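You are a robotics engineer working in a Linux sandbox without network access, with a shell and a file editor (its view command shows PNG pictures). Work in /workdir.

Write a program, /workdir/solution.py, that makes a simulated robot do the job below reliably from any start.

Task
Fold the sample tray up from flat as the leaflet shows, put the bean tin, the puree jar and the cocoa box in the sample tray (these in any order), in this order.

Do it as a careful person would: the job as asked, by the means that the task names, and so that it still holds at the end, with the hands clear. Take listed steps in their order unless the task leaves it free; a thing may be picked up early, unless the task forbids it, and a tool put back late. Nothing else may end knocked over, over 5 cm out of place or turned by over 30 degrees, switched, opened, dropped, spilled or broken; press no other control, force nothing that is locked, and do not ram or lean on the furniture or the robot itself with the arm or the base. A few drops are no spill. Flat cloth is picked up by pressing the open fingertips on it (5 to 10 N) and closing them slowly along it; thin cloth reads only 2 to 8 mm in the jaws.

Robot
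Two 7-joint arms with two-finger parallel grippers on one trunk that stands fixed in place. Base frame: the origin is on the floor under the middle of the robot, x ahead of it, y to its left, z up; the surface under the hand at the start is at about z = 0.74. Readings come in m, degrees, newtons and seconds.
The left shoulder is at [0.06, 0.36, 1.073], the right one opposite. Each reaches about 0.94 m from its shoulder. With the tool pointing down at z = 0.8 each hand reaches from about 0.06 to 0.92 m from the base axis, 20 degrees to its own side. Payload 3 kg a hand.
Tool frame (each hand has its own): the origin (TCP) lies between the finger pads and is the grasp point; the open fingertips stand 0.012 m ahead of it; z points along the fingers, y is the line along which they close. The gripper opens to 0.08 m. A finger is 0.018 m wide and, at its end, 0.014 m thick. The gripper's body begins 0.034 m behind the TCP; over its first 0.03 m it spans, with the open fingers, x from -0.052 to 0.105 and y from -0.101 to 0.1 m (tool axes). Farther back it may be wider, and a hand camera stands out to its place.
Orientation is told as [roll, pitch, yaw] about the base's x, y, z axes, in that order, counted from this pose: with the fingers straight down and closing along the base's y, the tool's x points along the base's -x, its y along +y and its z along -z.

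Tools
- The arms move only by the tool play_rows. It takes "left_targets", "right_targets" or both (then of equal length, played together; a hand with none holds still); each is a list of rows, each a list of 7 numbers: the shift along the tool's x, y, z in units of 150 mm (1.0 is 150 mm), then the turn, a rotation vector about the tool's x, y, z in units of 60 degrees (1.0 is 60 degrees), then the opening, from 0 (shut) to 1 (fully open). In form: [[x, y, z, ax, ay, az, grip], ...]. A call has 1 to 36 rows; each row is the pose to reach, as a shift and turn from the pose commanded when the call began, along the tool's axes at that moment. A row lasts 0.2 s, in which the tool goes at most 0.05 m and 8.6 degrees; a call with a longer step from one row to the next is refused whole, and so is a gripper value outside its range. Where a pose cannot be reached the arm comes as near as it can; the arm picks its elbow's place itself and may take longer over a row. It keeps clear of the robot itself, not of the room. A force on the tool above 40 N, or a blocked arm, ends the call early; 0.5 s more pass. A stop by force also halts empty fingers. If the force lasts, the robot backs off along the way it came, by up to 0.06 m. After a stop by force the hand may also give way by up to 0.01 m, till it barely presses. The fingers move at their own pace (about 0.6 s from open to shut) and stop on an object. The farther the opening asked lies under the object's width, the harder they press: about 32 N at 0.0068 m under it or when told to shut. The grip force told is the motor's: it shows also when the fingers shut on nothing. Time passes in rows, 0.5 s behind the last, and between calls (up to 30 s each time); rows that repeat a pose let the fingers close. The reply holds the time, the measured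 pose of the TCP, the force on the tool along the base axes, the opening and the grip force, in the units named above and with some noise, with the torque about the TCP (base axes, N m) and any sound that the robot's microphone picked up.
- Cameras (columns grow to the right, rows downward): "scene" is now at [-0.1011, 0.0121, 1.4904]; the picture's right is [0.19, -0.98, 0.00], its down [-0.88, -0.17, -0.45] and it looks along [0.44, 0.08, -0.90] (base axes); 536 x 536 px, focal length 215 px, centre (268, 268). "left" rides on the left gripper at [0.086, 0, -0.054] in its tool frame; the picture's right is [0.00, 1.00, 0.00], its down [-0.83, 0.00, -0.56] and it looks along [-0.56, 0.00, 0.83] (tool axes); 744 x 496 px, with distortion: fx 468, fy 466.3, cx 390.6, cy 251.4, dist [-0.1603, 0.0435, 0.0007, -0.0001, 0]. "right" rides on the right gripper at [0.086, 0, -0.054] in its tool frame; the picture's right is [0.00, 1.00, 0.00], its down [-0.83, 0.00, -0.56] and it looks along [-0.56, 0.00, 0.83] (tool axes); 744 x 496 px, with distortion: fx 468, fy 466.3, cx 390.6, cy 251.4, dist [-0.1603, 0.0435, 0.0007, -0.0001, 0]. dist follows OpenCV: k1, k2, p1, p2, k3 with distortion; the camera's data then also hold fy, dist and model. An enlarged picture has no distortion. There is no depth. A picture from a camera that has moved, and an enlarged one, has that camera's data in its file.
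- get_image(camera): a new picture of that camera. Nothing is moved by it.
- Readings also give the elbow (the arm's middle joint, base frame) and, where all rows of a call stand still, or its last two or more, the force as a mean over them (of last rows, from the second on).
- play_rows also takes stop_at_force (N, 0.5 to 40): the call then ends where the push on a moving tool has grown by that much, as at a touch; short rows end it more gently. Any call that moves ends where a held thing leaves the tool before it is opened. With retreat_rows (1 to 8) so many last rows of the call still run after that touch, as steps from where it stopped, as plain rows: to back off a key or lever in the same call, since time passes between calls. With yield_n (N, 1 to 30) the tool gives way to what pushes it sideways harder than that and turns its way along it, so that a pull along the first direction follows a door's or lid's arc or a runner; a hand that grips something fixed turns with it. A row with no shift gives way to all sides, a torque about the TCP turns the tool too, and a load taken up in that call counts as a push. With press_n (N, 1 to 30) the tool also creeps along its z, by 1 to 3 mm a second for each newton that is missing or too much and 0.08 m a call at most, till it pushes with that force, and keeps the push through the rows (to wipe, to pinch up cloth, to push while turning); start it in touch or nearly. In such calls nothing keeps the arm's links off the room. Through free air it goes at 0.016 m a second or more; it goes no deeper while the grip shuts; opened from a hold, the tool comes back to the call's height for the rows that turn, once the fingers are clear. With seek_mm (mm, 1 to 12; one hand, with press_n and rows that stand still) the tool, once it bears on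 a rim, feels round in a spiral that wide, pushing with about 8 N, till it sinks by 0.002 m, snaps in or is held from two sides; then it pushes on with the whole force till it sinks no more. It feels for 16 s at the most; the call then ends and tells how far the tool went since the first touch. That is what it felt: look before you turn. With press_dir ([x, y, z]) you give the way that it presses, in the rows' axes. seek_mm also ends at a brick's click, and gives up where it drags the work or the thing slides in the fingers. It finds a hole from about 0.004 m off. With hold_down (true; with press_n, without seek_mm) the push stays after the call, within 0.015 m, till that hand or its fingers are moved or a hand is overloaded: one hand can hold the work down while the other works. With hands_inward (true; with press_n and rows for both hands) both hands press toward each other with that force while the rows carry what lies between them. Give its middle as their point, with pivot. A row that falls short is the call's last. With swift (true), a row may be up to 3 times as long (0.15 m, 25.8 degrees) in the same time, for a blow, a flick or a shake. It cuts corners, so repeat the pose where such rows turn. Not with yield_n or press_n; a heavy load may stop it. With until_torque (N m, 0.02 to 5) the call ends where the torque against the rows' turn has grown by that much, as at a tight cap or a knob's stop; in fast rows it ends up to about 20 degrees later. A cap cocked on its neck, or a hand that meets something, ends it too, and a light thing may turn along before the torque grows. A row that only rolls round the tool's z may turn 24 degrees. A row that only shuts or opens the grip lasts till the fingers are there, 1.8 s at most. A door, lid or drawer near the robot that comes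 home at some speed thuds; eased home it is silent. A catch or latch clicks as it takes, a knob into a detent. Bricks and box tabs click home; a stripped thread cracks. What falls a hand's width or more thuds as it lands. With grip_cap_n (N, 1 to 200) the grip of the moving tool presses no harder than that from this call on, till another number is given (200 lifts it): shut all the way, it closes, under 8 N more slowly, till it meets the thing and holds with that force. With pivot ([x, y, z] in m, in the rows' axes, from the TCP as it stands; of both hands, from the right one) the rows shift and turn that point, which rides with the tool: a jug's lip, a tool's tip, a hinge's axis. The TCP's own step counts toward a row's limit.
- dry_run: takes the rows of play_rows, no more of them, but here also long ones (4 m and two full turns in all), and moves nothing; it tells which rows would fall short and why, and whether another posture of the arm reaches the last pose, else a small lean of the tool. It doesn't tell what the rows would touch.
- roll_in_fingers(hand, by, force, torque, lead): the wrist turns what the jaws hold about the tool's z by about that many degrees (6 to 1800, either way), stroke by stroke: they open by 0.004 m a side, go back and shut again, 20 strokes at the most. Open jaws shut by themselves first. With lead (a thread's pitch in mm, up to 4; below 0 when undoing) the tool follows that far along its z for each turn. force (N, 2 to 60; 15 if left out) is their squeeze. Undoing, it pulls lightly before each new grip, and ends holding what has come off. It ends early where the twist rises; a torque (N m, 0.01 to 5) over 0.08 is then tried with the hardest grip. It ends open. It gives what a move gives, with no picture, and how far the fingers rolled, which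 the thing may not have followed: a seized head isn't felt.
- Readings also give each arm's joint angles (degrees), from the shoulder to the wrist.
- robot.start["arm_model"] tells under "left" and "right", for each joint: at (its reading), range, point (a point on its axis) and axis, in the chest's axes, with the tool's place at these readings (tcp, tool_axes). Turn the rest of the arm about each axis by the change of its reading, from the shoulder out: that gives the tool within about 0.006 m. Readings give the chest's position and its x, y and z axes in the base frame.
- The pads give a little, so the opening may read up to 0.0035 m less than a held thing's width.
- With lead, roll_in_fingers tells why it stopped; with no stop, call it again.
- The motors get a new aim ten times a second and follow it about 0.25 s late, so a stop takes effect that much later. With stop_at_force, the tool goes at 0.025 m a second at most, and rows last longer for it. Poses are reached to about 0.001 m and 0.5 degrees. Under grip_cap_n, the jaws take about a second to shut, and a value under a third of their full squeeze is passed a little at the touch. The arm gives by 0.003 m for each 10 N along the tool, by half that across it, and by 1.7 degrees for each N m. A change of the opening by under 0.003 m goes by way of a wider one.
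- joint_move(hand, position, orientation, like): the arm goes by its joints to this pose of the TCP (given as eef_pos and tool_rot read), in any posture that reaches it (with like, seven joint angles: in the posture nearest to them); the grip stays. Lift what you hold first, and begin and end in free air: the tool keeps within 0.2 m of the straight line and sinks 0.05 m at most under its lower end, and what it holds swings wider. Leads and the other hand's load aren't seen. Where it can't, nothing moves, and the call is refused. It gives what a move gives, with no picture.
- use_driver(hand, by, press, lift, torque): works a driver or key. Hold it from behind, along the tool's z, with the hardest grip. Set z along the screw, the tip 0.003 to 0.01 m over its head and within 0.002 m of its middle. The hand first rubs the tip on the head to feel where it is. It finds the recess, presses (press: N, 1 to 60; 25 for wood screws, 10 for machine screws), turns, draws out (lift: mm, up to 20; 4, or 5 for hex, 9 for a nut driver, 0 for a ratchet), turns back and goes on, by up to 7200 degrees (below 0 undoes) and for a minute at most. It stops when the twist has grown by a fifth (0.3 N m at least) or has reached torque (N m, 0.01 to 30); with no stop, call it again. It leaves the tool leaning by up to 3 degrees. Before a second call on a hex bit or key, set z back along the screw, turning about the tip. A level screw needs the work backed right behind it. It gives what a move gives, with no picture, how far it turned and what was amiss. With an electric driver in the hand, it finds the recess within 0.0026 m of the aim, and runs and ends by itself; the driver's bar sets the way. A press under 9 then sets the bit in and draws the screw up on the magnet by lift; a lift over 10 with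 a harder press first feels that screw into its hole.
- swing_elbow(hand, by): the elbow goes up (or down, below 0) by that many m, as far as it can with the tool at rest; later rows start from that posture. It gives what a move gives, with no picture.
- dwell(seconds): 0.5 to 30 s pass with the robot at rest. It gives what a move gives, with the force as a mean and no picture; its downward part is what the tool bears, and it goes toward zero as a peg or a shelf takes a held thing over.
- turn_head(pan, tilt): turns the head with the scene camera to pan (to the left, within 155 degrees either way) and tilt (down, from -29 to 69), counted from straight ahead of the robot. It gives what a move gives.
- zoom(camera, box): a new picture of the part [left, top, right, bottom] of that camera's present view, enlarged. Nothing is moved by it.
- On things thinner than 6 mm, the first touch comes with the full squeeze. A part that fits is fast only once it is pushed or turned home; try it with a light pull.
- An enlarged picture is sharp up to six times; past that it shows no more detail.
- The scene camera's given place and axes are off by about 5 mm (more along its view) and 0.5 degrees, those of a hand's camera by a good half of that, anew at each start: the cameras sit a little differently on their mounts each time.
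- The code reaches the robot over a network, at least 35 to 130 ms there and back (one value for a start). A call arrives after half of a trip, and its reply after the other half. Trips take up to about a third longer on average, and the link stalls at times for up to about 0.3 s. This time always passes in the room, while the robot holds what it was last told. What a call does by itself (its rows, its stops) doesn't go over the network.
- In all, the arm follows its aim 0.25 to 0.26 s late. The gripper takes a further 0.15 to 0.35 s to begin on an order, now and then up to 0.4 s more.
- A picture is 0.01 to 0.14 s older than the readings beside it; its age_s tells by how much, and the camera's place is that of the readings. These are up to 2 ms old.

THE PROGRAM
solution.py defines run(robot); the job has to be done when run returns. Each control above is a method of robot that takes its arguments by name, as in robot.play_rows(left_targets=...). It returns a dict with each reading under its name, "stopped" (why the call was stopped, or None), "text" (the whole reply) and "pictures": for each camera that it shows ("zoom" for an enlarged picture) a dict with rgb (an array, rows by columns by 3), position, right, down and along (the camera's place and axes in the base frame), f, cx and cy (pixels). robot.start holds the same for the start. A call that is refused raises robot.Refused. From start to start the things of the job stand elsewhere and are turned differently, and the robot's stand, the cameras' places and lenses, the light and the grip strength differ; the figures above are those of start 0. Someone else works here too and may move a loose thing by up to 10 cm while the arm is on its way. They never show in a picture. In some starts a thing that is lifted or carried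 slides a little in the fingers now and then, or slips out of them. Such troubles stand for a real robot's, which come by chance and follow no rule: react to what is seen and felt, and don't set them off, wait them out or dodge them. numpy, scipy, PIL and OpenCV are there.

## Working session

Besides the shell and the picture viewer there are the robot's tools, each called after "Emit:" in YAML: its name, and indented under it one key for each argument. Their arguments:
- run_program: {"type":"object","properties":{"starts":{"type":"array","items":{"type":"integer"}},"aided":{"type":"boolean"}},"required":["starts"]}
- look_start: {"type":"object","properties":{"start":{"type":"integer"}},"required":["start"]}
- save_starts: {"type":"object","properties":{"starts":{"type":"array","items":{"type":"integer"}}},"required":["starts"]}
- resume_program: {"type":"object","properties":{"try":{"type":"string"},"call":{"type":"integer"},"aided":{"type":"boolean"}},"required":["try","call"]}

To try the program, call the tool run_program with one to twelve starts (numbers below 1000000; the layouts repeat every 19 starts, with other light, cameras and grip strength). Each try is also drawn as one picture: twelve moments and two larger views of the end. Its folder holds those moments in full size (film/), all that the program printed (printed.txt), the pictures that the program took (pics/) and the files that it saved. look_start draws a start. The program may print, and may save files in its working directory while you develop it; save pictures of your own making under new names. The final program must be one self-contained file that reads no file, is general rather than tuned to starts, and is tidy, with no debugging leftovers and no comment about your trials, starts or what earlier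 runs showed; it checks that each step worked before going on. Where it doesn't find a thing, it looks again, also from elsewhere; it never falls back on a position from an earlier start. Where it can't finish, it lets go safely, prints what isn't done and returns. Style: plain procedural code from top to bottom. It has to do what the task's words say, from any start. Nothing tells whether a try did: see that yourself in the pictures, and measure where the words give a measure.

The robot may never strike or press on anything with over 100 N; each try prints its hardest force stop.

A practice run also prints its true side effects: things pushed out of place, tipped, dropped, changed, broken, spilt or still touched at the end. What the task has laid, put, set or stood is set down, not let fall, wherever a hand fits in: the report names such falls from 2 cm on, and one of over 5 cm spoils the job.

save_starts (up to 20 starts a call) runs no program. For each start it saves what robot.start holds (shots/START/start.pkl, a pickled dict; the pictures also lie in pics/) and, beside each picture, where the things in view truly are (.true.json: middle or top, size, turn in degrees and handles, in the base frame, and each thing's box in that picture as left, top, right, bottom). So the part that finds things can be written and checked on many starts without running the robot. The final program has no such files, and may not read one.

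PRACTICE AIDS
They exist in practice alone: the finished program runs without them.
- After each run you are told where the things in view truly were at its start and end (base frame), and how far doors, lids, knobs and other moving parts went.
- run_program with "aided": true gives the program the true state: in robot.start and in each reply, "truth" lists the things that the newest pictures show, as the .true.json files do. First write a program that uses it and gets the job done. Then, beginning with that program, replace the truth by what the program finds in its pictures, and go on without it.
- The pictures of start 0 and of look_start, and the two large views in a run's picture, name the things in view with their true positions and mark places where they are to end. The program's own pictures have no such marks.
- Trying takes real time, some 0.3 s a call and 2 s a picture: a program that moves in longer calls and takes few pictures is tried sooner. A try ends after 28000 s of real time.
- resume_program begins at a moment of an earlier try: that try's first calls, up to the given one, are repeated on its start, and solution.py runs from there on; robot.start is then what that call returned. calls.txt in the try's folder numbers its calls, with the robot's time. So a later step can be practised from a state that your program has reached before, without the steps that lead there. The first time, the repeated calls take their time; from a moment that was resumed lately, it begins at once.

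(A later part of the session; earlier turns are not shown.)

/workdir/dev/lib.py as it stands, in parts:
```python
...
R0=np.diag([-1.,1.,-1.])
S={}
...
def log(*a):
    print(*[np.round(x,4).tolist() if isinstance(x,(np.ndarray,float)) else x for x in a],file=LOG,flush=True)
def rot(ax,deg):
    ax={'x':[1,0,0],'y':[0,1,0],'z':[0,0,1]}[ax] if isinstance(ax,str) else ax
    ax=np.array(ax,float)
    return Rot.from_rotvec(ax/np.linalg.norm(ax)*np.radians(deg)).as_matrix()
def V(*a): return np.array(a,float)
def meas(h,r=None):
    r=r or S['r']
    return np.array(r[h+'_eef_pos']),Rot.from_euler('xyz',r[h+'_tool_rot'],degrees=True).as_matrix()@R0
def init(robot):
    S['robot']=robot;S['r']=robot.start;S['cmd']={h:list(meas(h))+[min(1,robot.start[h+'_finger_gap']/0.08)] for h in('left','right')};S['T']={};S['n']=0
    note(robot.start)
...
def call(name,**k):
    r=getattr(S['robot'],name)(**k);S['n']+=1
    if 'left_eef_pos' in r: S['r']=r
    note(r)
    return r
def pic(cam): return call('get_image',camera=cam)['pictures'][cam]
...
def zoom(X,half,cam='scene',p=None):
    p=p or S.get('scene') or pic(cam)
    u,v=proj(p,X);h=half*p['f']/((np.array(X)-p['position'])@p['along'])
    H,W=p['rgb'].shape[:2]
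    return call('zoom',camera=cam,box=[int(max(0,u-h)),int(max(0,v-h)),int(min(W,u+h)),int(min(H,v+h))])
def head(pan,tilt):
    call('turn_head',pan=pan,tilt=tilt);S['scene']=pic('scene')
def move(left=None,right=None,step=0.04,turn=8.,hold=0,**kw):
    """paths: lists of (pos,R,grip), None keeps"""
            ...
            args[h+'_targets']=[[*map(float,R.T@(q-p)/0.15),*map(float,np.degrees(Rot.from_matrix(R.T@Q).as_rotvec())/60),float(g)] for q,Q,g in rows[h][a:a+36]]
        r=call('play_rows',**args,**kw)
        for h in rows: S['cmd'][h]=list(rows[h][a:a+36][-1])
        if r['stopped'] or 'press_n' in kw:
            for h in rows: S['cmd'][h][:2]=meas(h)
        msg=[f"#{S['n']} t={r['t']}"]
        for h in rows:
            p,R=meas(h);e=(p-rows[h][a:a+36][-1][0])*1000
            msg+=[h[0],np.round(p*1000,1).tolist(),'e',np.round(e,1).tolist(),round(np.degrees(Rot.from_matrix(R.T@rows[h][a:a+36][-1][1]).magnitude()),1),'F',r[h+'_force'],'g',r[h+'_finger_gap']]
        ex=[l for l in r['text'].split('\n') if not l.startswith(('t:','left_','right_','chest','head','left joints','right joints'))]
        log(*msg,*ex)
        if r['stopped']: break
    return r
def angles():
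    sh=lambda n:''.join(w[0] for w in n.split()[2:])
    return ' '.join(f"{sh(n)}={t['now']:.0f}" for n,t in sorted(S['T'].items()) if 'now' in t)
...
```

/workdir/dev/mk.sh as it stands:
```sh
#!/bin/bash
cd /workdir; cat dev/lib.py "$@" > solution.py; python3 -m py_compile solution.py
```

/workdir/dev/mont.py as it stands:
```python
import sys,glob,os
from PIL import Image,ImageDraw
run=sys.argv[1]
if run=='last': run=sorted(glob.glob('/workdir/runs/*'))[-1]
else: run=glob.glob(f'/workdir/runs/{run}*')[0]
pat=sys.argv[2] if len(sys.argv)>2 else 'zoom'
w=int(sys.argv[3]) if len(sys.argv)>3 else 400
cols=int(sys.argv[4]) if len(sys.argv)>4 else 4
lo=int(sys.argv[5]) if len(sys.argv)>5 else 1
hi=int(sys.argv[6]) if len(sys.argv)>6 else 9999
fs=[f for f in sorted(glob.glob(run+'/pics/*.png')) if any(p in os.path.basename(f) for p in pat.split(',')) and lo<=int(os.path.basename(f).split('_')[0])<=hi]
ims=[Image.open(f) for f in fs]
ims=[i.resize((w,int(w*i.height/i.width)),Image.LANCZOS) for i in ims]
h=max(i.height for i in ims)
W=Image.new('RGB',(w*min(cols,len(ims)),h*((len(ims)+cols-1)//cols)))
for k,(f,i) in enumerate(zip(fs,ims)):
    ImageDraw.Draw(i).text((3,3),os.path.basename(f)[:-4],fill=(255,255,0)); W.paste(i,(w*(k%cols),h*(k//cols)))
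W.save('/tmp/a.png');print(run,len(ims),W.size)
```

View /tmp/a.png

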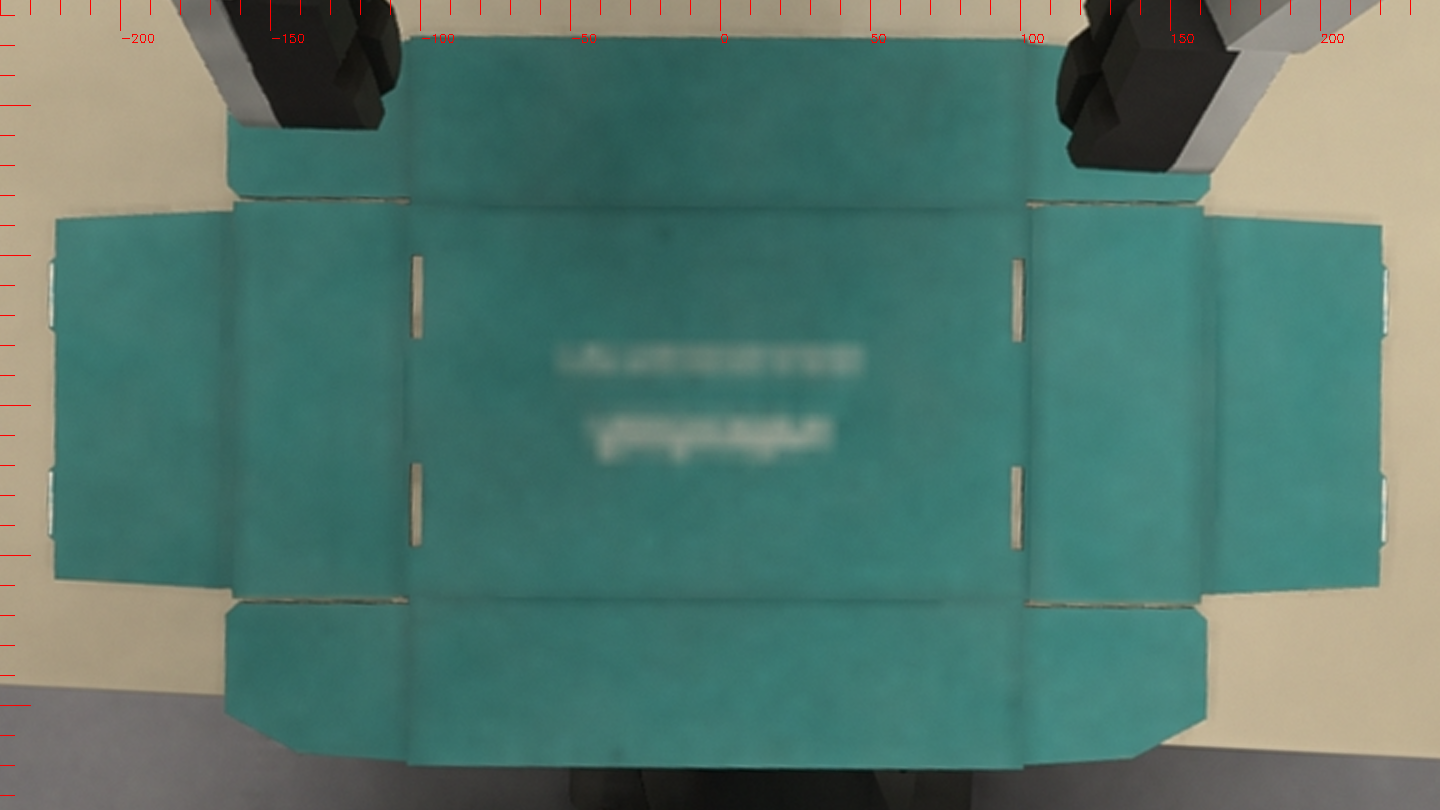

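```bash
cd /workdir; cat >> dev/lib.py <<'E'
def setframe(c=None,psi=None):
    if c is None:
        t=S['T']['sample tray'];c=V(*t['centre'][:2],0.74)
        psi=t['yaw']%180-90
    S['c']=c;S['psi']=psi;log('frame',c,psi)
def P(x,y,z): return S['c']+rot('z',S['psi'])@V(x,y,z)/1000
def D(x,y,z): return rot('z',S['psi'])@V(x,y,z)
def O(yaw=0,rx=0,ry=0): return rot('z',S['psi'])@rot('y',ry)@rot('x',rx)@rot('z',yaw)@R0
def tip(x,y,z,R,g=None,off=(0,0,12)): return (P(x,y,z)-R@V(*off)/1000,R,g)
def where(h,off=(0,0,12)):
    p,R=meas(h);return np.round(rot('z',-S['psi'])@(p+R@V(*off)/1000-S['c'])*1000,1)
def see(tag='',half=0.2):
    zoom(S['c']+V(0,0,0.03),half);t=S['T']['sample tray']
    log('SEE',S['n'],tag,angles(),t['centre'],t['yaw'],t['tilt'])
def rel(h,d,g=None):
    return (S['cmd'][h][0]+D(*d)/1000,None,g)
E
cat > dev/e2.py <<'E'
def run(robot):
    init(robot);setframe();head(0,50)
    RL=O(-90,rx=-15);RR=O(90)
    move(left=tip(0,80,100,RL,0),right=tip(-150,-60,100,RR,0))
    move(left=tip(0,80,8,RL,0),right=tip(-150,-60,8,RR,0),hold=2)
    move(left=tip(0,80,-4,RL,0),step=0.002,stop_at_force=10);log(where('left'))
    move(right=tip(-150,-60,-4,RR,0),step=0.001,stop_at_force=2);log(where('right'))
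    z=where('right')[2]
    move(right=tip(-150,-60,z+0.2,RR,0),hold=3)
    see()
    for x in (-141,-139,-138,-137,-136,-135):
        move(right=tip(x,-60,z+0.2,RR,0),step=0.002,hold=3);log(where('right'))
        if S['r']['right_force'][0]<-4: break
    see()
    x0=x+14;L=-66-x0
    for a0,a1 in((0,10),(10,30),(30,60)):
        move(right=[tip(-66-14-L*np.cos(np.radians(a)),-60,z+0.2+L*np.sin(np.radians(a)),RR) for a in np.arange(a0+2.5,a1+1,2.5)],hold=2)
        see(a1)
    move(right=tip(-160,-60,60,RR));see('rel')
    call('dwell',seconds=10);see('rel10')
E
dev/mk.sh dev/e2.py; cat > dev/show.sh <<'E'
#!/bin/bash
cd /workdir; r=$(ls -d runs/* | tail -1); grep -E "${G:-.}" $r/log.txt | cut -c1-${C:-260}; python3 dev/mont.py last "${@}"
E
chmod +x dev/show.sh
```

```text
(no output)
```

Emit:
run_program:
  starts: [0]
  aided: true

```text
start 0: the program ran to its end; ended at 41 s after 25 calls; force stops 0; side effects: sample tray is still touched; picture: runs/005_start0/film.png
truly, at the start (base frame, m): sample tray middle [0.496, 0.041, 0.741], turned 84.0 degrees; bean tin middle [0.476, 0.354, 0.765], turned 27.0 degrees; sample tray inside top [0.492, 0.041, 0.742], turned 84.0 degrees; puree jar middle [0.576, -0.257, 0.764], turned 158.0 degrees; cocoa box middle [0.36, -0.274, 0.763], turned -75.0 degrees; sample tray left front ear middle [0.574, -0.101, 0.741], turned to 0.0 degrees (shut 90.0, open 0.0); sample tray left inner wall middle [0.474, -0.154, 0.741], turned to 0.0 degrees (shut 90.0, open 0.0); sample tray left wall top middle [0.478, -0.123, 0.741], turned to 0.0 degrees (shut 90.0, open 0.0); sample tray left outer wall middle [0.481, -0.093, 0.741], turned to 0.0 degrees (shut 90.0, open 0.0); sample tray right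 outer wall middle [0.51, 0.175, 0.741], turned to 0.0 degrees (shut 90.0, open 0.0); sample tray right wall top middle [0.514, 0.205, 0.741], turned to 0.0 degrees (shut 90.0, open 0.0); sample tray right front ear middle [0.603, 0.163, 0.741], turned to 0.0 degrees (shut 90.0, open 0.0); sample tray right inner wall middle [0.517, 0.235, 0.741], turned to 0.0 degrees (shut 90.0, open 0.0); sample tray right back ear middle [0.418, 0.183, 0.741], turned to 0.0 degrees (shut 90.0, open 0.0); sample tray front wall middle [0.59, 0.031, 0.741], turned to 0.0 degrees (shut 90.0, open 0.0); sample tray back wall middle [0.402, 0.051, 0.741], turned to 0.0 degrees (shut 90.0, open 0.0)
truly, at the end (base frame, m): sample tray middle [0.498, 0.041, 0.741], turned 84.0 degrees; bean tin middle [0.476, 0.354, 0.765], turned 27.0 degrees; sample tray inside top [0.494, 0.041, 0.742], turned 84.0 degrees; puree jar middle [0.576, -0.257, 0.764], turned 158.0 degrees; cocoa box middle [0.36, -0.274, 0.763], turned -75.0 degrees; sample tray right outer wall middle [0.512, 0.174, 0.741], turned to 0.0 degrees (shut 90.0, open 0.0); sample tray right wall top middle [0.515, 0.205, 0.741], turned to -0.0 degrees (shut 90.0, open 0.0); sample tray right back ear middle [0.419, 0.183, 0.741], turned to 0.0 degrees (shut 90.0, open 0.0); sample tray right front ear middle [0.604, 0.163, 0.741], turned to 0.0 degrees (shut 90.0, open 0.0); sample tray right inner wall middle [0.518, 0.235, 0.741], turned to -0.0 degrees (shut 90.0, open 0.0); sample tray back wall middle [0.404, 0.051, 0.741], turned to 0.0 degrees (shut 90.0, open 0.0); sample tray left back ear middle [0.391, -0.082, 0.741], turned to 0.0 degrees (shut 90.0, open 0.0); sample tray front wall middle [0.592, 0.031,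 0.741], turned to 0.0 degrees (shut 90.0, open 0.0); sample tray left outer wall middle [0.483, -0.093, 0.741], turned to 0.0 degrees (shut 90.0, open 0.0); sample tray left wall top middle [0.48, -0.124, 0.741], turned to -0.0 degrees (shut 90.0, open 0.0); sample tray left inner wall middle [0.477, -0.154, 0.741], turned to -0.0 degrees (shut 90.0, open 0.0)
truly, parts that move: sample tray left front ear turns from 90 (shut) to 0 (open) degrees: 0 at the start, 0 to 0 on the way, 0 at the end; sample tray left inner wall turns from 90 (shut) to 0 (open) degrees: 0 at the start, 0 to 0 on the way, -0 at the end; sample tray left wall top turns from 90 (shut) to 0 (open) degrees: 0 at the start, 0 to 0 on the way, -0 at the end; sample tray left outer wall turns from 90 (shut) to 0 (open) degrees: 0 at the start, 0 to 0 on the way, 0 at the end; sample tray right outer wall turns from 90 (shut) to 0 (open) degrees: 0 at the start, 0 to 0 on the way, 0 at the end; sample tray right wall top turns from 90 (shut) to 0 (open) degrees: 0 at the start, 0 to 0 on the way, -0 at the end; sample tray right front ear turns from 90 (shut) to 0 (open) degrees: 0 at the start, 0 to 0 on the way, 0 at the end; sample tray right inner wall turns from 90 (shut) to 0 (open) degrees: 0 at the start, 0 to 0 on the way, -0 at the end
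```

```bash
cd /workdir; dev/show.sh zoom 400 4
```

```text
frame [0.496, 0.041, 0.74] -6.0
#3 t=4.5 l [504.1, 123.1, 851.8] e [-0.6, -0.6, 0.2] 0.3 F [-0.2, -0.3, -0.2] g 0.0 r [338.5, -2.5, 851.7] e [-2.1, 0.5, -0.3] 0.2 F [0.6, 0.6, 0.2] g 0.0
#4 t=6.1 l [505.3, 124.9, 760.4] e [0.6, 1.2, 0.8] 0.2 F [-0.3, 0.2, 0.1] g 0.0 r [341.0, -3.4, 760.1] e [0.4, -0.4, 0.1] 0.2 F [0.0, -0.3, 0.2] g 0.0
#5 t=7.8 l [504.3, 124.2, 756.2] e [-0.4, 0.5, 8.6] 0.2 F [-0.4, 0.2, 1.6] g 0.0 stopped in row 5 (left hand): the force on the tool changed by as much as was asked; the commanded pose now lies on the row's line, as far along as the tool got
[-0.4, 80.5, 4.6]
#6 t=10.5 r [340.9, -2.9, 752.3] e [0.3, 0.1, 4.3] 0.2 F [-0.3, 0.4, -0.3] g 0.0 stopped in row 11 (right hand): the force on the tool changed by as much as was asked; the commanded pose now lies on the row's line, as far along as the tool got
[-149.7, -59.9, 0.3]
#7 t=11.9 r [341.0, -2.9, 752.3] e [0.4, 0.1, -0.2] 0.2 F [-0.1, -0.3, 1.0] g 0.0
SEE 8  bw=0 fw=0 lbe=-0 lfe=0 liw=-0 low=0 lwt=-0 rbe=0 rfe=0 riw=-0 row=0 rwt=-0 [0.496, 0.041, 0.741] 84.0 0
#9 t=14.2 r [348.9, -3.9, 753.4] e [-0.6, 0.0, 0.9] 0.2 F [-0.2, 0.6, 0.0] g 0.0
[-141.6, -60.0, 1.4]
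#10 t=15.6 r [350.9, -5.1, 753.5] e [-0.6, -1.0, 1.0] 0.2 F [0.6, -0.4, -0.3] g 0.0
[-139.5, -61.0, 1.5]
#11 t=16.9 r [352.0, -5.1, 753.3] e [-0.5, -0.9, 0.8] 0.2 F [0.0, -0.7, -0.6] g 0.0
[-138.4, -60.9, 1.3]
#12 t=18.3 r [353.0, -5.1, 753.3] e [-0.5, -0.7, 0.8] 0.2 F [-0.4, 0.5, 0.3] g 0.0
[-137.4, -60.8, 1.3]
#13 t=19.7 r [354.3, -4.8, 753.4] e [-0.2, -0.3, 0.9] 0.2 F [0.2, -0.1, 0.1] g 0.0
[-136.2, -60.3, 1.4]
#14 t=21.1 r [355.2, -4.9, 753.3] e [-0.3, -0.3, 0.8] 0.2 F [0.7, 0.2, -0.7] g 0.0
[-135.3, -60.3, 1.3]
SEE 15  bw=-0 fw=0 lbe=0 lfe=0 liw=-0 low=0 lwt=-0 rbe=0 rfe=0 riw=-0 row=0 rwt=-0 [0.497, 0.041, 0.741] 84.0 0
#16 t=23.0 r [355.7, -5.1, 762.6] e [-0.6, -0.5, 0.5] 0.2 F [0.5, 0.1, -0.1] g 0.0
SEE 17 10 bw=-0 fw=0 lbe=0 lfe=0 liw=-0 low=0 lwt=-0 rbe=0 rfe=0 riw=-0 row=0 rwt=-0 [0.497, 0.041, 0.741] 84.0 0
#18 t=25.6 r [362.5, -6.2, 780.5] e [-0.3, -0.9, 0.5] 0.2 F [0.4, 0.3, -0.2] g 0.0
SEE 19 30 bw=0 fw=0 lbe=0 lfe=0 liw=-0 low=0 lwt=-0 rbe=0 rfe=0 riw=-0 row=0 rwt=-0 [0.497, 0.041, 0.741] 84.0 0
#20 t=29.1 r [383.0, -6.9, 800.3] e [0.2, 0.5, 0.2] 0.2 F [0.1, 0.5, 0.1] g 0.0
SEE 21 60 bw=0 fw=0 lbe=0 lfe=0 liw=-0 low=0 lwt=-0 rbe=0 rfe=0 riw=-0 row=0 rwt=-0 [0.497, 0.041, 0.741] 84.0 0
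#22 t=30.2 r [331.9, -2.5, 810.9] e [1.3, -0.6, -1.1] 0.2 F [0.2, -0.9, -0.3] g 0.0
SEE 23 rel bw=0 fw=0 lbe=0 lfe=0 liw=-0 low=0 lwt=-0 rbe=0 rfe=0 riw=-0 row=0 rwt=-0 [0.498, 0.041, 0.741] 84.0 0
SEE 25 rel10 bw=0 fw=0 lbe=0 lfe=0 liw=-0 low=0 lwt=-0 rbe=0 rfe=0 riw=-0 row=0 rwt=-0 [0.498, 0.041, 0.741] 84.0 0
/workdir/runs/005_start0 7 (1600, 800)
```

View /tmp/a.png

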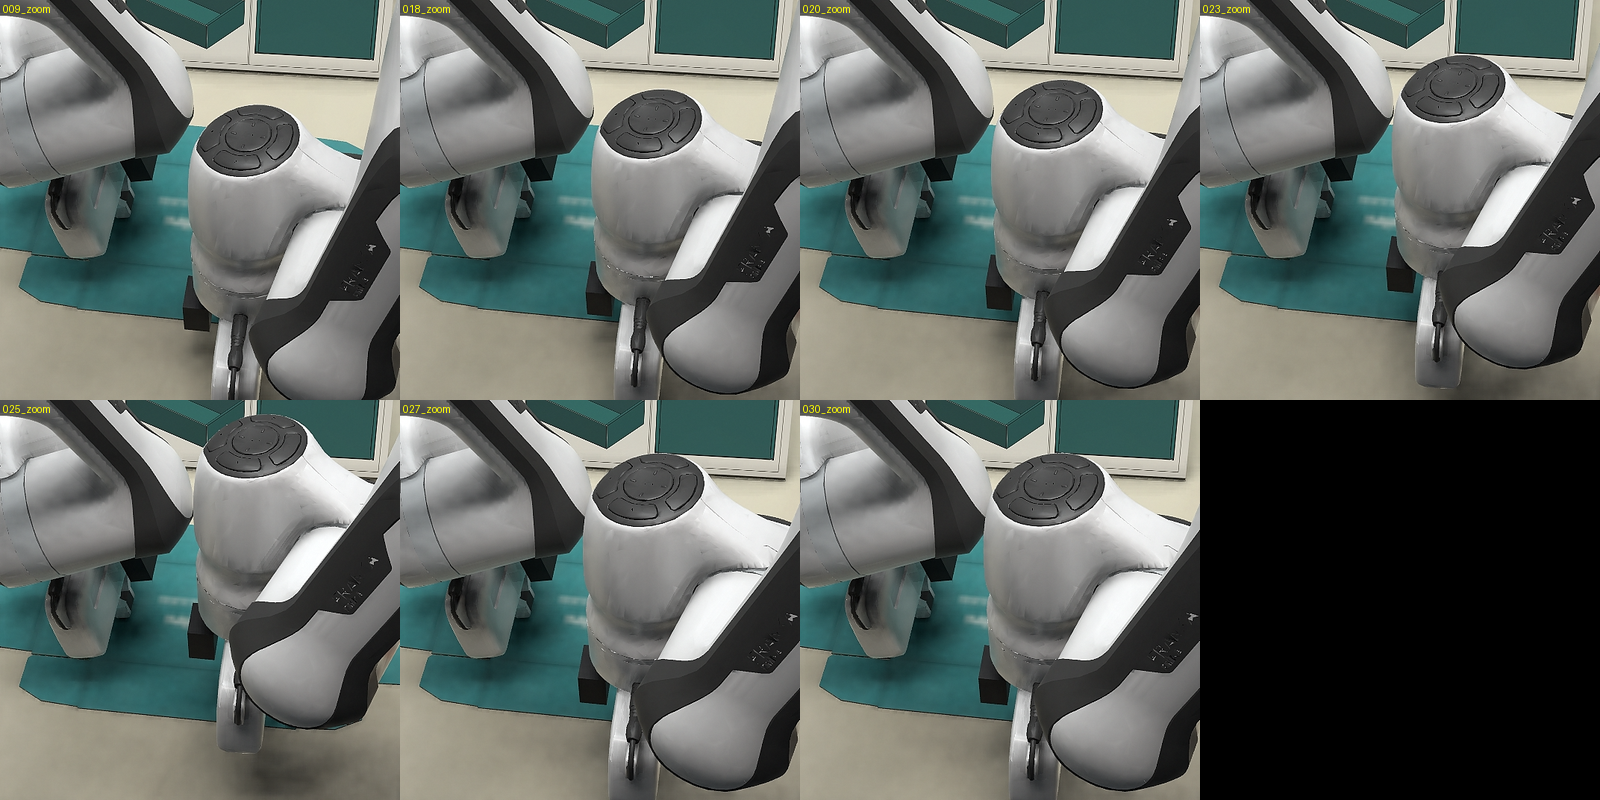

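```bash
cd /workdir; cat >> dev/lib.py <<'E'
def hsee(cam,tag=''):
    pic(cam);t=S['T']['sample tray']
    log('SEE',S['n'],tag,angles(),t['centre'],t['yaw'],t['tilt'])
def still(h,n,**kw):
    return move(**{h:(None,None,None)},hold=n-1,**kw)
E
cat > dev/e2.py <<'E'
def run(robot):
    init(robot);setframe();head(0,50)
    RL=O(-90,rx=-15);RR=O(90)
    move(left=tip(0,80,100,RL,0),right=tip(-150,-60,100,RR,0))
    move(left=tip(0,80,8,RL,0),right=tip(-145,-60,4,RR,0),hold=2)
    still('left',10,press_n=15,hold_down=True);log(where('left'),S['r']['left_force'])
    still('right',10,press_n=2);log(where('right'),S['r']['left_force'])
    z=where('right')[2]
    for x in (-140,-138,-137,-136,-135,-134,-133,-132):
        move(right=tip(x,-60,z,RR,0),step=0.002,hold=3);log(where('right'),S['r']['left_force'])
        if S['r']['right_force'][0]<-6: break
    hsee('right')
    x0=x+14;L=-66-x0
    for a0,a1 in((0,10),(10,30),(30,60)):
        move(right=[tip(-66-14-L*np.cos(np.radians(a)),-60,z+0.2+L*np.sin(np.radians(a)),RR) for a in np.arange(a0+2.5,a1+1,2.5)],hold=2)
        hsee('right',a1)
    move(right=tip(-160,-60,60,RR));hsee('right','rel')
    call('dwell',seconds=10);hsee('right','rel10')
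E
dev/mk.sh dev/e2.py
```

```text
(no output)
```

Emit:
run_program:
  starts: [0]
  aided: true

```text
start 0: the program ran to its end; ended at 42 s after 25 calls; force stops 1, the hardest at 40 N; side effects: sample tray is still touched; picture: runs/006_start0/film.png
truly, at the start (base frame, m): sample tray middle [0.496, 0.041, 0.741], turned 84.0 degrees; bean tin middle [0.476, 0.354, 0.765], turned 27.0 degrees; sample tray inside top [0.492, 0.041, 0.742], turned 84.0 degrees; puree jar middle [0.576, -0.257, 0.764], turned 158.0 degrees; cocoa box middle [0.36, -0.274, 0.763], turned -75.0 degrees; sample tray left front ear middle [0.574, -0.101, 0.741], turned to 0.0 degrees (shut 90.0, open 0.0); sample tray left inner wall middle [0.474, -0.154, 0.741], turned to 0.0 degrees (shut 90.0, open 0.0); sample tray left wall top middle [0.478, -0.123, 0.741], turned to 0.0 degrees (shut 90.0, open 0.0); sample tray left outer wall middle [0.481, -0.093, 0.741], turned to 0.0 degrees (shut 90.0, open 0.0); sample tray right outer wall middle [0.51, 0.175, 0.741], turned to 0.0 degrees (shut 90.0, open 0.0); sample tray right wall top middle [0.514, 0.205, 0.741], turned to 0.0 degrees (shut 90.0, open 0.0); sample tray right front ear middle [0.603, 0.163, 0.741], turned to 0.0 degrees (shut 90.0, open 0.0); sample tray right inner wall middle [0.517, 0.235, 0.741], turned to 0.0 degrees (shut 90.0, open 0.0); sample tray right back ear middle [0.418, 0.183, 0.741], turned to 0.0 degrees (shut 90.0, open 0.0); sample tray front wall middle [0.59, 0.031, 0.741], turned to 0.0 degrees (shut 90.0, open 0.0); sample tray back wall middle [0.402, 0.051, 0.741], turned to 0.0 degrees (shut 90.0, open 0.0)
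truly, at the end (base frame, m): sample tray middle [0.501, 0.041, 0.741], turned 85.0 degrees; bean tin middle [0.476, 0.354, 0.765], turned 27.0 degrees; sample tray inside top [0.497, 0.041, 0.742], turned 85.0 degrees; puree jar middle [0.576, -0.257, 0.764], turned 158.0 degrees; cocoa box middle [0.36, -0.274, 0.763], turned -75.0 degrees; sample tray right outer wall middle [0.513, 0.175, 0.741], turned to 0.0 degrees (shut 90.0, open 0.0); sample tray right wall top middle [0.516, 0.206, 0.741], turned to -0.0 degrees (shut 90.0, open 0.0); sample tray right back ear middle [0.42, 0.182, 0.741], turned to 0.0 degrees (shut 90.0, open 0.0); sample tray right front ear middle [0.606, 0.165, 0.741], turned to 0.1 degrees (shut 90.0, open 0.0); sample tray back wall middle [0.407, 0.049, 0.741], turned to 0.5 degrees (shut 90.0, open 0.0); sample tray right inner wall middle [0.519, 0.236, 0.741], turned to -0.0 degrees (shut 90.0, open 0.0); sample tray left back ear middle [0.397, -0.083, 0.741], turned to 0.0 degrees (shut 90.0, open 0.0); sample tray front wall middle [0.595, 0.033, 0.741], turned to 0.0 degrees (shut 90.0, open 0.0); sample tray left outer wall middle [0.489, -0.093, 0.741], turned to 0.0 degrees (shut 90.0, open 0.0); sample tray left wall top middle [0.486, -0.124, 0.741], turned to -0.0 degrees (shut 90.0, open 0.0); sample tray left inner wall middle [0.484, -0.154, 0.741], turned to -0.0 degrees (shut 90.0, open 0.0)
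truly, parts that move: sample tray left front ear turns from 90 (shut) to 0 (open) degrees: 0 at the start, 0 to 0 on the way, 0 at the end; sample tray left inner wall turns from 90 (shut) to 0 (open) degrees: 0 at the start, 0 to 0 on the way, -0 at the end; sample tray left wall top turns from 90 (shut) to 0 (open) degrees: 0 at the start, 0 to 0 on the way, -0 at the end; sample tray left outer wall turns from 90 (shut) to 0 (open) degrees: 0 at the start, 0 to 0 on the way, 0 at the end; sample tray right outer wall turns from 90 (shut) to 0 (open) degrees: 0 at the start, 0 to 0.1 on the way, 0 at the end; sample tray right wall top turns from 90 (shut) to 0 (open) degrees: 0 at the start, 0 to 0 on the way, -0 at the end; sample tray right front ear turns from 90 (shut) to 0 (open) degrees: 0 at the start, 0 to 0.1 on the way, 0.1 at the end; sample tray right inner wall turns from 90 (shut) to 0 (open) degrees: 0 at the start, 0 to 0 on the way, -0 at the end
```

```bash
cd /workdir; C=400 dev/show.sh right 400 3
```

```text
frame [0.496, 0.041, 0.74] -6.0
#3 t=4.5 l [504.5, 123.2, 851.4] e [-0.2, -0.5, -0.2] 0.4 F [-0.1, -0.2, -0.4] g 0.0 r [338.5, -3.0, 852.0] e [-2.1, -0.0, 0.0] 0.3 F [0.5, 0.3, 0.0] g 0.0
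#4 t=6.1 l [505.1, 125.0, 760.4] e [0.4, 1.3, 0.8] 0.2 F [-0.3, 0.3, 0.0] g 0.0 r [345.3, -3.8, 755.9] e [-0.2, -0.3, -0.1] 0.1 F [0.1, -0.3, 0.2] g 0.0
#5 t=8.7 l [505.5, 122.7, 755.8] e [0.8, -1.0, -3.8] 0.4 F [-2.6, 2.1, 15.6] g 0.0
[1.0, 79.2, 4.2] [-2.6, 2.1, 15.6]
#6 t=11.3 r [345.7, -3.8, 752.2] e [0.2, -0.3, -3.8] 0.1 F [-1.1, 0.7, 3.4] g 0.0
[-144.8, -60.3, 0.2] [-2.5, 2.3, 15.4]
#7 t=13.1 r [350.0, -3.3, 752.1] e [-0.5, 0.7, -0.1] 0.1 F [-1.9, 0.9, 2.8] g 0.0
[-140.6, -59.3, 0.1] [-0.9, 3.5, 15.0]
#8 t=14.4 r [351.6, -4.1, 752.2] e [-0.9, 0.1, 0.0] 0.1 F [-1.1, 0.3, 2.5] g 0.0
[-138.9, -59.9, 0.2] [-2.4, 2.2, 15.1]
#9 t=15.8 r [352.5, -4.1, 752.3] e [-1.0, 0.3, 0.1] 0.1 F [-3.2, 0.1, 2.3] g 0.0
[-138.0, -59.9, 0.3] [-2.0, 2.6, 16.0]
#10 t=16.9 r [354.2, -4.5, 752.4] e [-0.3, -0.0, 0.2] 0.2 F [0.1, -0.6, -0.1] g 0.0003 stops so far: 1, the hardest at 40 N stopped in row 3 (right hand): the force on the tool passed its limit at 40 N (the readings are from after the stop); the commanded pose is now the measured one
[-136.3, -60.1, 0.4] [-0.1, 0.0, 1.1]
#11 t=18.3 r [355.3, -4.5, 752.3] e [-0.2, 0.1, 0.1] 0.2 F [0.3, -0.4, -1.0] g 0.0 stops so far: 1, the hardest at 40 N
[-135.2, -60.0, 0.3] [0.1, 1.1, 1.1]
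#12 t=19.7 r [356.1, -4.6, 752.3] e [-0.4, 0.1, 0.1] 0.2 F [0.0, -0.4, 0.1] g 0.0 stops so far: 1, the hardest at 40 N
[-134.4, -60.0, 0.3] [-0.4, -0.8, 1.2]
#13 t=21.1 r [357.2, -4.3, 752.2] e [-0.3, 0.5, 0.0] 0.2 F [-0.2, -0.9, 0.1] g 0.0 stops so far: 1, the hardest at 40 N
[-133.3, -59.6, 0.2] [-0.6, 0.7, 1.1]
#14 t=22.5 r [358.7, -4.5, 752.5] e [0.2, 0.4, 0.3] 0.2 F [-0.1, -0.1, -0.7] g 0.0 stops so far: 1, the hardest at 40 N
[-131.8, -59.6, 0.5] [0.2, 0.8, 1.2]
SEE 15  bw=-0 fw=0 lbe=0 lfe=0 liw=-0 low=0 lwt=-0 rbe=0 rfe=0 riw=0 row=0 rwt=0 [0.501, 0.041, 0.741] 85.0 0
#16 t=24.3 r [359.0, -5.0, 761.2] e [-0.2, -0.0, -0.2] 0.2 F [0.2, 0.0, -0.2] g 0.0 stops so far: 1, the hardest at 40 N
SEE 17 10 bw=0 fw=0 lbe=0 lfe=0 liw=-0 low=0 lwt=-0 rbe=0 rfe=0 riw=0 row=0 rwt=0 [0.501, 0.041, 0.741] 85.0 0
#18 t=27.0 r [364.7, -5.3, 778.1] e [-0.7, 0.3, -0.3] 0.2 F [0.1, -0.7, 0.9] g 0.0 stops so far: 1, the hardest at 40 N
SEE 19 30 bw=0 fw=0 lbe=0 lfe=0 liw=-0 low=0 lwt=-0 rbe=0 rfe=0 riw=0 row=0 rwt=0 [0.501, 0.041, 0.741] 85.0 0
#20 t=30.5 r [384.1, -7.2, 797.1] e [-0.2, 0.4, -0.3] 0.2 F [-0.2, 1.0, 0.3] g 0.0 stops so far: 1, the hardest at 40 N
SEE 21 60 bw=0 fw=0 lbe=0 lfe=0 liw=-0 low=0 lwt=-0 rbe=0 rfe=0 riw=-0 row=0 rwt=0 [0.501, 0.041, 0.741] 85.0 0
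#22 t=31.6 r [330.6, -2.5, 810.0] e [-0.0, -0.6, -2.0] 0.2 F [-0.5, 0.1, -0.4] g 0.0 stops so far: 1, the hardest at 40 N
SEE 23 rel bw=0 fw=0 lbe=0 lfe=0 liw=-0 low=0 lwt=-0 rbe=0 rfe=0 riw=-0 row=0 rwt=0 [0.501, 0.041, 0.741] 85.0 0
SEE 25 rel10 bw=0 fw=0 lbe=0 lfe=0 liw=-0 low=0 lwt=-0 rbe=0 rfe=0 riw=-0 row=0 rwt=-0 [0.501, 0.041, 0.741] 85.0 0
/workdir/runs/006_start0 6 (1200, 532)
```

View /tmp/a.png

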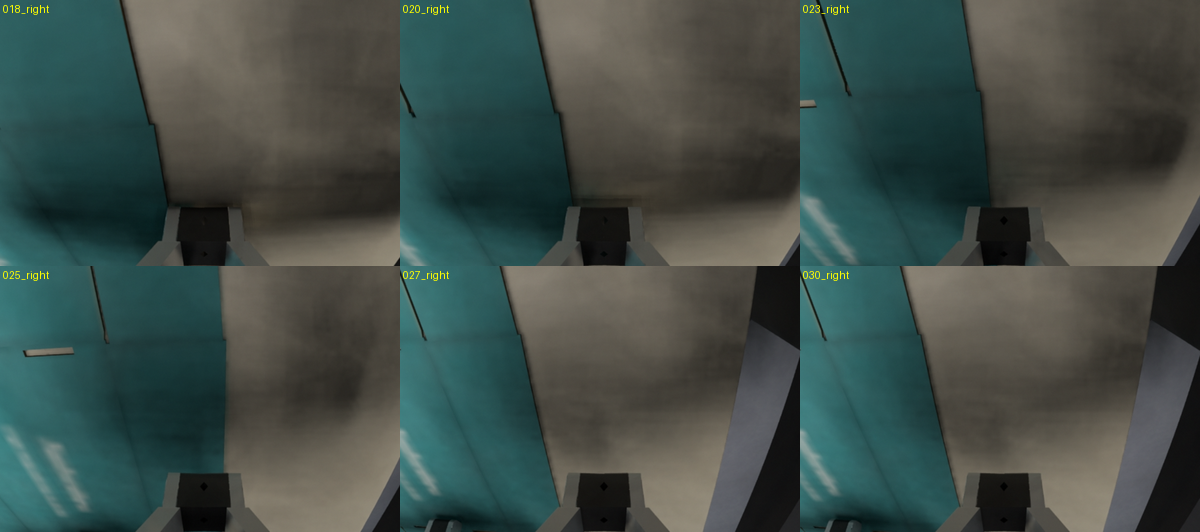

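```bash
cd /workdir; python3 - <<'E'
s=open('dev/lib.py').read()
s=s.replace("ex=[l for l in r['text'].split('\\n') if not l.startswith(('t:','left_','right_','chest','head','left joints','right joints'))]",
"ex=[l[:150] for l in r['text'].split('\\n') if not l.startswith(('t:','left_','right_','chest','head','left joints','right joints','stops so far'))]")
s=s.replace("msg+=[h[0],np.round(p*1000,1).tolist(),'e'","msg+=[h[0],(where(h) if 'c' in S else np.round(p*1000,1)).tolist(),'e'")
s=s.replace("'F',r[h+'_force'],","'F',np.round(rot('z',-S.get('psi',0))@r[h+'_force'],1).tolist(),")
s+='''
def pdir(h,*d): return [float(x) for x in S['cmd'][h][1].T@D(*d)]
'''
open('dev/lib.py','w').write(s)
E
cat > dev/e2.py <<'E'
def run(robot):
    init(robot);setframe();head(0,50)
    RL=O(-90,rx=-25);RR=O(90)
    move(left=tip(0,80,100,RL,0),right=tip(-150,-60,100,RR,0))
    move(left=tip(0,80,8,RL,0),right=tip(-145,-60,4,RR,0),hold=2)
    for RR,off,N in((O(90),(0,0,12),3),(O(90,ry=10),(0,0,12),3),(O(90,ry=-20),(0,0,12),3),(O(0),(0,0,12),3)):
        log('VARIANT')
        still('left',10,press_n=20,hold_down=True)
        move(right=tip(-147,-50,30,RR,0))
        move(right=tip(-147,-50,8,RR,0))
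        still('right',10,press_n=2)
        z=where('right')[2]
        move(right=rel('right',(0,0,0.3)),hold=1)
        still('right',12,press_n=N,press_dir=pdir('right',1,0,0))
        x,y,_=where('right');L=57
        for a0,a1 in((0,10),(10,30)):
            move(right=[tip(x+L-L*np.cos(np.radians(a)),y,z+0.2+L*np.sin(np.radians(a)),RR) for a in np.arange(a0+2.5,a1+1,2.5)],hold=2,**({'press_n':N,'press_dir':pdir('right',1,0,0)} if a0==0 else {}))
            hsee('right',a1)
        move(right=tip(-160,-50,40,RR));hsee('right','rel')
E
dev/mk.sh dev/e2.py
```

```text
(no output)
```

Emit:
run_program:
  starts: [0]
  aided: true

```text
start 0: the program ran to its end; ended at 72 s after 52 calls; force stops 1, the hardest at 40 N; side effects: sample tray is still touched; picture: runs/007_start0/film.png
truly, at the start (base frame, m): sample tray middle [0.496, 0.041, 0.741], turned 84.0 degrees; bean tin middle [0.476, 0.354, 0.765], turned 27.0 degrees; sample tray inside top [0.492, 0.041, 0.742], turned 84.0 degrees; puree jar middle [0.576, -0.257, 0.764], turned 158.0 degrees; cocoa box middle [0.36, -0.274, 0.763], turned -75.0 degrees; sample tray left front ear middle [0.574, -0.101, 0.741], turned to 0.0 degrees (shut 90.0, open 0.0); sample tray left inner wall middle [0.474, -0.154, 0.741], turned to 0.0 degrees (shut 90.0, open 0.0); sample tray left wall top middle [0.478, -0.123, 0.741], turned to 0.0 degrees (shut 90.0, open 0.0); sample tray left outer wall middle [0.481, -0.093, 0.741], turned to 0.0 degrees (shut 90.0, open 0.0); sample tray right outer wall middle [0.51, 0.175, 0.741], turned to 0.0 degrees (shut 90.0, open 0.0); sample tray right wall top middle [0.514, 0.205, 0.741], turned to 0.0 degrees (shut 90.0, open 0.0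); sample tray right front ear middle [0.603, 0.163, 0.741], turned to 0.0 degrees (shut 90.0, open 0.0); sample tray right inner wall middle [0.517, 0.235, 0.741], turned to 0.0 degrees (shut 90.0, open 0.0); sample tray right back ear middle [0.418, 0.183, 0.741], turned to 0.0 degrees (shut 90.0, open 0.0); sample tray front wall middle [0.59, 0.031, 0.741], turned to 0.0 degrees (shut 90.0, open 0.0); sample tray back wall middle [0.402, 0.051, 0.741], turned to 0.0 degrees (shut 90.0, open 0.0)
truly, at the end (base frame, m): sample tray middle [0.5, 0.038, 0.741], turned 84.0 degrees; bean tin middle [0.476, 0.354, 0.765], turned 27.0 degrees; sample tray inside top [0.496, 0.038, 0.742], turned 84.0 degrees; puree jar middle [0.576, -0.257, 0.764], turned 158.0 degrees; cocoa box middle [0.36, -0.274, 0.763], turned -75.0 degrees; sample tray right outer wall middle [0.514, 0.172, 0.741], turned to 0.0 degrees (shut 90.0, open 0.0); sample tray right wall top middle [0.517, 0.202, 0.741], turned to -0.0 degrees (shut 90.0, open 0.0); sample tray back wall middle [0.406, 0.048, 0.741], turned to 0.1 degrees (shut 90.0, open 0.0); sample tray right back ear middle [0.421, 0.18, 0.741], turned to 0.0 degrees (shut 90.0, open 0.0); sample tray right front ear middle [0.606, 0.16, 0.741], turned to 0.0 degrees (shut 90.0, open 0.0); sample tray right inner wall middle [0.521, 0.233, 0.741], turned to -0.0 degrees (shut 90.0, open 0.0); sample tray left back ear middle [0.394, -0.084, 0.741], turned to -0.0 degrees (shut 90.0, open 0.0); sample tray front wall middle [0.594, 0.028, 0.741], turned to 0.0 degrees (shut 90.0, open 0.0); sample tray left outer wall middle [0.486, -0.096, 0.741], turned to 0.1 degrees (shut 90.0, open 0.0); sample tray left wall top middle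 [0.483, -0.126, 0.741], turned to -0.0 degrees (shut 90.0, open 0.0); sample tray left inner wall middle [0.48, -0.157, 0.741], turned to -0.0 degrees (shut 90.0, open 0.0)
truly, parts that move: sample tray left front ear turns from 90 (shut) to 0 (open) degrees: 0 at the start, 0 to 0 on the way, 0 at the end; sample tray left inner wall turns from 90 (shut) to 0 (open) degrees: 0 at the start, 0 to 0 on the way, -0 at the end; sample tray left wall top turns from 90 (shut) to 0 (open) degrees: 0 at the start, 0 to 0 on the way, -0 at the end; sample tray left outer wall turns from 90 (shut) to 0 (open) degrees: 0 at the start, 0 to 0.2 on the way, 0.1 at the end; sample tray right outer wall turns from 90 (shut) to 0 (open) degrees: 0 at the start, 0 to 0 on the way, 0 at the end; sample tray right wall top turns from 90 (shut) to 0 (open) degrees: 0 at the start, 0 to 0 on the way, -0 at the end; sample tray right front ear turns from 90 (shut) to 0 (open) degrees: 0 at the start, 0 to 0 on the way, 0 at the end; sample tray right inner wall turns from 90 (shut) to 0 (open) degrees: 0 at the start, 0 to 0 on the way, -0 at the end
```

```bash
cd /workdir; dev/show.sh right 400 3
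```

```text
frame [0.496, 0.041, 0.74] -6.0
#3 t=4.5 l [-0.2, 79.5, 100.8] e [-0.3, -0.5, 0.8] 0.3 F [-0.1, 0.1, 0.0] g 0.0 r [-152.1, -59.9, 99.7] e [-2.1, 0.3, -0.3] 0.2 F [0.4, 0.6, 0.3] g 0.0
#4 t=6.1 l [0.6, 81.0, 9.1] e [0.7, 0.9, 1.1] 0.2 F [-0.3, 0.2, 0.1] g 0.0 r [-144.6, -60.0, 4.1] e [0.4, -0.1, 0.1] 0.2 F [0.0, -0.3, 0.2] g 0.0
VARIANT
#5 t=7.1 l [0.8, 80.0, 6.0] e [0.8, -0.1, -2.0] 0.1 F [-0.8, 0.3, 3.1] g 0.0001 stopped in row 2 (left hand): the force on the tool passed its limit at 40 N (the readings are from after the stop); the commanded pose is now the mea
#6 t=7.8 r [-146.9, -49.6, 29.7] e [0.1, 0.4, -0.3] 0.1 F [0.2, -0.7, -1.2] g 0.0
#7 t=8.6 r [-147.1, -49.7, 8.7] e [-0.1, 0.3, 0.7] 0.2 F [0.6, 0.2, 0.4] g 0.0
#8 t=11.2 r [-146.8, -49.7, 1.5] e [0.2, 0.3, -6.5] 0.2 F [-0.3, 0.6, 0.0] g 0.0
#9 t=12.2 r [-146.8, -49.7, 1.6] e [0.0, 0.0, -0.2] 0.0 F [-0.3, 0.1, -0.7] g 0.0
#10 t=15.2 r [-135.1, -49.8, 1.3] e [11.7, -1.3, -0.5] 0.0 F [0.7, 0.4, 0.0] g 0.0
#11 t=17.0 r [-128.0, -50.0, 11.5] e [6.2, -0.9, -0.1] 0.2 F [-0.4, -1.1, 0.7] g 0.0
SEE 12 10 bw=0 fw=0 lbe=0 lfe=0 liw=-0 low=0 lwt=-0 rbe=0 rfe=0 riw=-0 row=0 rwt=-0 [0.498, 0.041, 0.741] 84.0 0
#13 t=19.6 r [-127.8, -49.8, 30.1] e [-0.3, 0.0, -0.1] 0.2 F [0.5, 0.1, 0.0] g 0.0
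SEE 14 30 bw=0 fw=0 lbe=0 lfe=0 liw=-0 low=0 lwt=-0 rbe=0 rfe=0 riw=-0 row=0 rwt=-0 [0.498, 0.041, 0.741] 84.0 0
#15 t=20.5 r [-159.3, -51.5, 40.9] e [0.5, -1.6, 0.9] 0.2 F [-0.2, -0.5, 0.0] g 0.0
SEE 16 rel bw=0 fw=0 lbe=0 lfe=0 liw=-0 low=0 lwt=-0 rbe=0 rfe=0 riw=-0 row=0 rwt=-0 [0.499, 0.041, 0.741] 84.0 0
VARIANT
#17 t=23.2 l [2.0, 78.8, 5.6] e [1.0, -1.3, -0.4] 0.4 F [-1.5, 5.7, 19.5] g 0.0
#18 t=24.2 r [-146.6, -50.1, 31.3] e [0.3, -0.1, 1.3] 0.3 F [0.0, 0.5, 0.1] g 0.0
#19 t=24.9 r [-147.5, -50.3, 8.5] e [-0.6, -0.2, 0.5] 0.4 F [-0.2, -0.7, 0.0] g 0.0
#20 t=27.5 r [-147.9, -50.8, 2.4] e [-1.1, -0.7, -5.6] 0.4 F [-0.1, -1.4, 2.8] g 0.0
#21 t=28.5 r [-147.9, -50.8, 2.4] e [0.0, 0.0, -0.3] 0.0 F [-0.7, -0.9, 2.3] g 0.0
#22 t=31.5 r [-143.6, -50.1, 2.6] e [4.3, 0.3, -0.1] 0.0 F [0.4, -0.1, 2.5] g 0.0
#23 t=33.3 r [-137.2, -50.3, 11.6] e [5.5, -0.8, -0.9] 0.2 F [0.1, -0.7, 0.4] g 0.0
SEE 24 10 bw=0 fw=0 lbe=0 lfe=0 liw=-0 low=0 lwt=-0 rbe=0 rfe=0 riw=-0 row=0 rwt=-0 [0.5, 0.039, 0.741] 84.0 0
#25 t=36.0 r [-135.9, -50.5, 31.0] e [0.1, -0.5, -0.1] 0.3 F [-0.0, 0.4, 0.5] g 0.0
SEE 26 30 bw=0 fw=0 lbe=0 lfe=0 liw=-0 low=0 lwt=-0 rbe=0 rfe=0 riw=-0 row=0 rwt=-0 [0.5, 0.039, 0.741] 84.0 0
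#27 t=36.8 r [-160.3, -51.0, 40.1] e [-0.4, -1.1, 0.1] 0.4 F [0.7, 1.1, -0.4] g 0.0
SEE 28 rel bw=0 fw=0 lbe=0 lfe=0 liw=-0 low=0 lwt=-0 rbe=0 rfe=0 riw=-0 row=0 rwt=-0 [0.5, 0.039, 0.741] 84.0 0
VARIANT
#29 t=39.5 l [2.4, 78.4, 5.5] e [0.4, -0.5, -0.1] 0.1 F [-3.0, 3.0, 19.5] g 0.0
#30 t=41.0 r [-146.3, -50.2, 29.7] e [0.7, -0.4, -0.3] 0.4 F [0.1, -0.3, 0.4] g 0.0
#31 t=41.8 r [-145.6, -51.2, 7.1] e [1.3, -1.4, -0.9] 0.2 F [-0.1, 0.2, 1.1] g 0.0
#32 t=44.3 r [-144.4, -50.9, 4.8] e [2.5, -1.2, -3.2] 0.2 F [-0.2, -0.4, 2.6] g 0.0
#33 t=45.3 r [-144.6, -50.9, 4.9] e [-0.2, 0.0, -0.2] 0.0 F [0.1, 0.3, 0.9] g 0.0
#34 t=48.3 r [-133.7, -50.4, 4.8] e [10.7, -0.7, -0.3] 0.0 F [0.8, 0.1, -0.6] g 0.0
#35 t=50.1 r [-126.3, -50.4, 14.2] e [6.6, -0.7, -0.7] 0.2 F [0.4, 1.2, -1.2] g 0.0
SEE 36 10 bw=0 fw=0 lbe=-0 lfe=0 liw=-0 low=0 lwt=-0 rbe=0 rfe=0 riw=-0 row=0 rwt=-0 [0.5, 0.038, 0.741] 84.0 0
#37 t=52.8 r [-125.6, -50.7, 34.8] e [0.4, -0.3, 1.3] 0.3 F [0.1, -0.2, 0.7] g 0.0
SEE 38 30 bw=0 fw=0 lbe=-0 lfe=0 liw=-0 low=0 lwt=-0 rbe=0 rfe=0 riw=-0 row=0 rwt=-0 [0.5, 0.038, 0.741] 84.0 0
#39 t=53.6 r [-159.6, -51.8, 40.5] e [0.2, -1.8, 0.5] 0.2 F [0.9, -0.5, -0.2] g 0.0
SEE 40 rel bw=0 fw=0 lbe=-0 lfe=0 liw=-0 low=0 lwt=-0 rbe=0 rfe=0 riw=-0 row=0 rwt=-0 [0.5, 0.038, 0.741] 84.0 0
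VARIANT
#41 t=56.3 l [2.7, 77.9, 5.5] e [0.2, -0.5, 0.0] 0.0 F [-1.6, 3.8, 20.8] g 0.0
#42 t=59.3 r [-146.4, -50.1, 30.6] e [0.6, -0.1, 0.6] 0.1 F [-0.8, 0.3, 0.4] g 0.0
#43 t=60.1 r [-145.7, -50.8, 8.6] e [1.2, -0.9, 0.6] 0.2 F [-0.3, 0.4, -0.2] g 0.0
#44 t=62.6 r [-146.1, -50.5, 0.8] e [0.8, -0.5, -7.2] 0.1 F [0.3, 0.4, 0.8] g 0.0
#45 t=63.6 r [-146.0, -50.4, 0.9] e [0.1, 0.0, -0.2] 0.0 F [-0.2, -0.1, 0.0] g 0.0
#46 t=66.6 r [-133.7, -50.4, 1.4] e [12.4, -1.3, 0.3] 0.1 F [-0.3, 0.3, -0.4] g 0.0
#47 t=68.4 r [-126.2, -50.5, 10.8] e [6.6, -0.8, -0.1] 0.4 F [-0.9, -0.8, -0.3] g 0.0
SEE 48 10 bw=0 fw=0 lbe=-0 lfe=0 liw=-0 low=0 lwt=-0 rbe=0 rfe=0 riw=-0 row=0 rwt=-0 [0.5, 0.038, 0.741] 84.0 0
#49 t=71.1 r [-126.8, -50.5, 29.5] e [-0.8, -0.1, 0.0] 0.1 F [-0.4, -0.3, -0.6] g 0.0
SEE 50 30 bw=0 fw=0 lbe=-0 lfe=0 liw=-0 low=0 lwt=-0 rbe=0 rfe=0 riw=-0 row=0 rwt=-0 [0.5, 0.038, 0.741] 84.0 0
#51 t=71.9 r [-160.6, -48.7, 38.3] e [-0.5, 1.4, -1.7] 0.1 F [-0.1, 0.2, 0.1] g 0.0
SEE 52 rel bw=0 fw=0 lbe=-0 lfe=0 liw=-0 low=0 lwt=-0 rbe=0 rfe=0 riw=-0 row=0 rwt=-0 [0.5, 0.038, 0.741] 84.0 0
/workdir/runs/007_start0 12 (1200, 1064)
```

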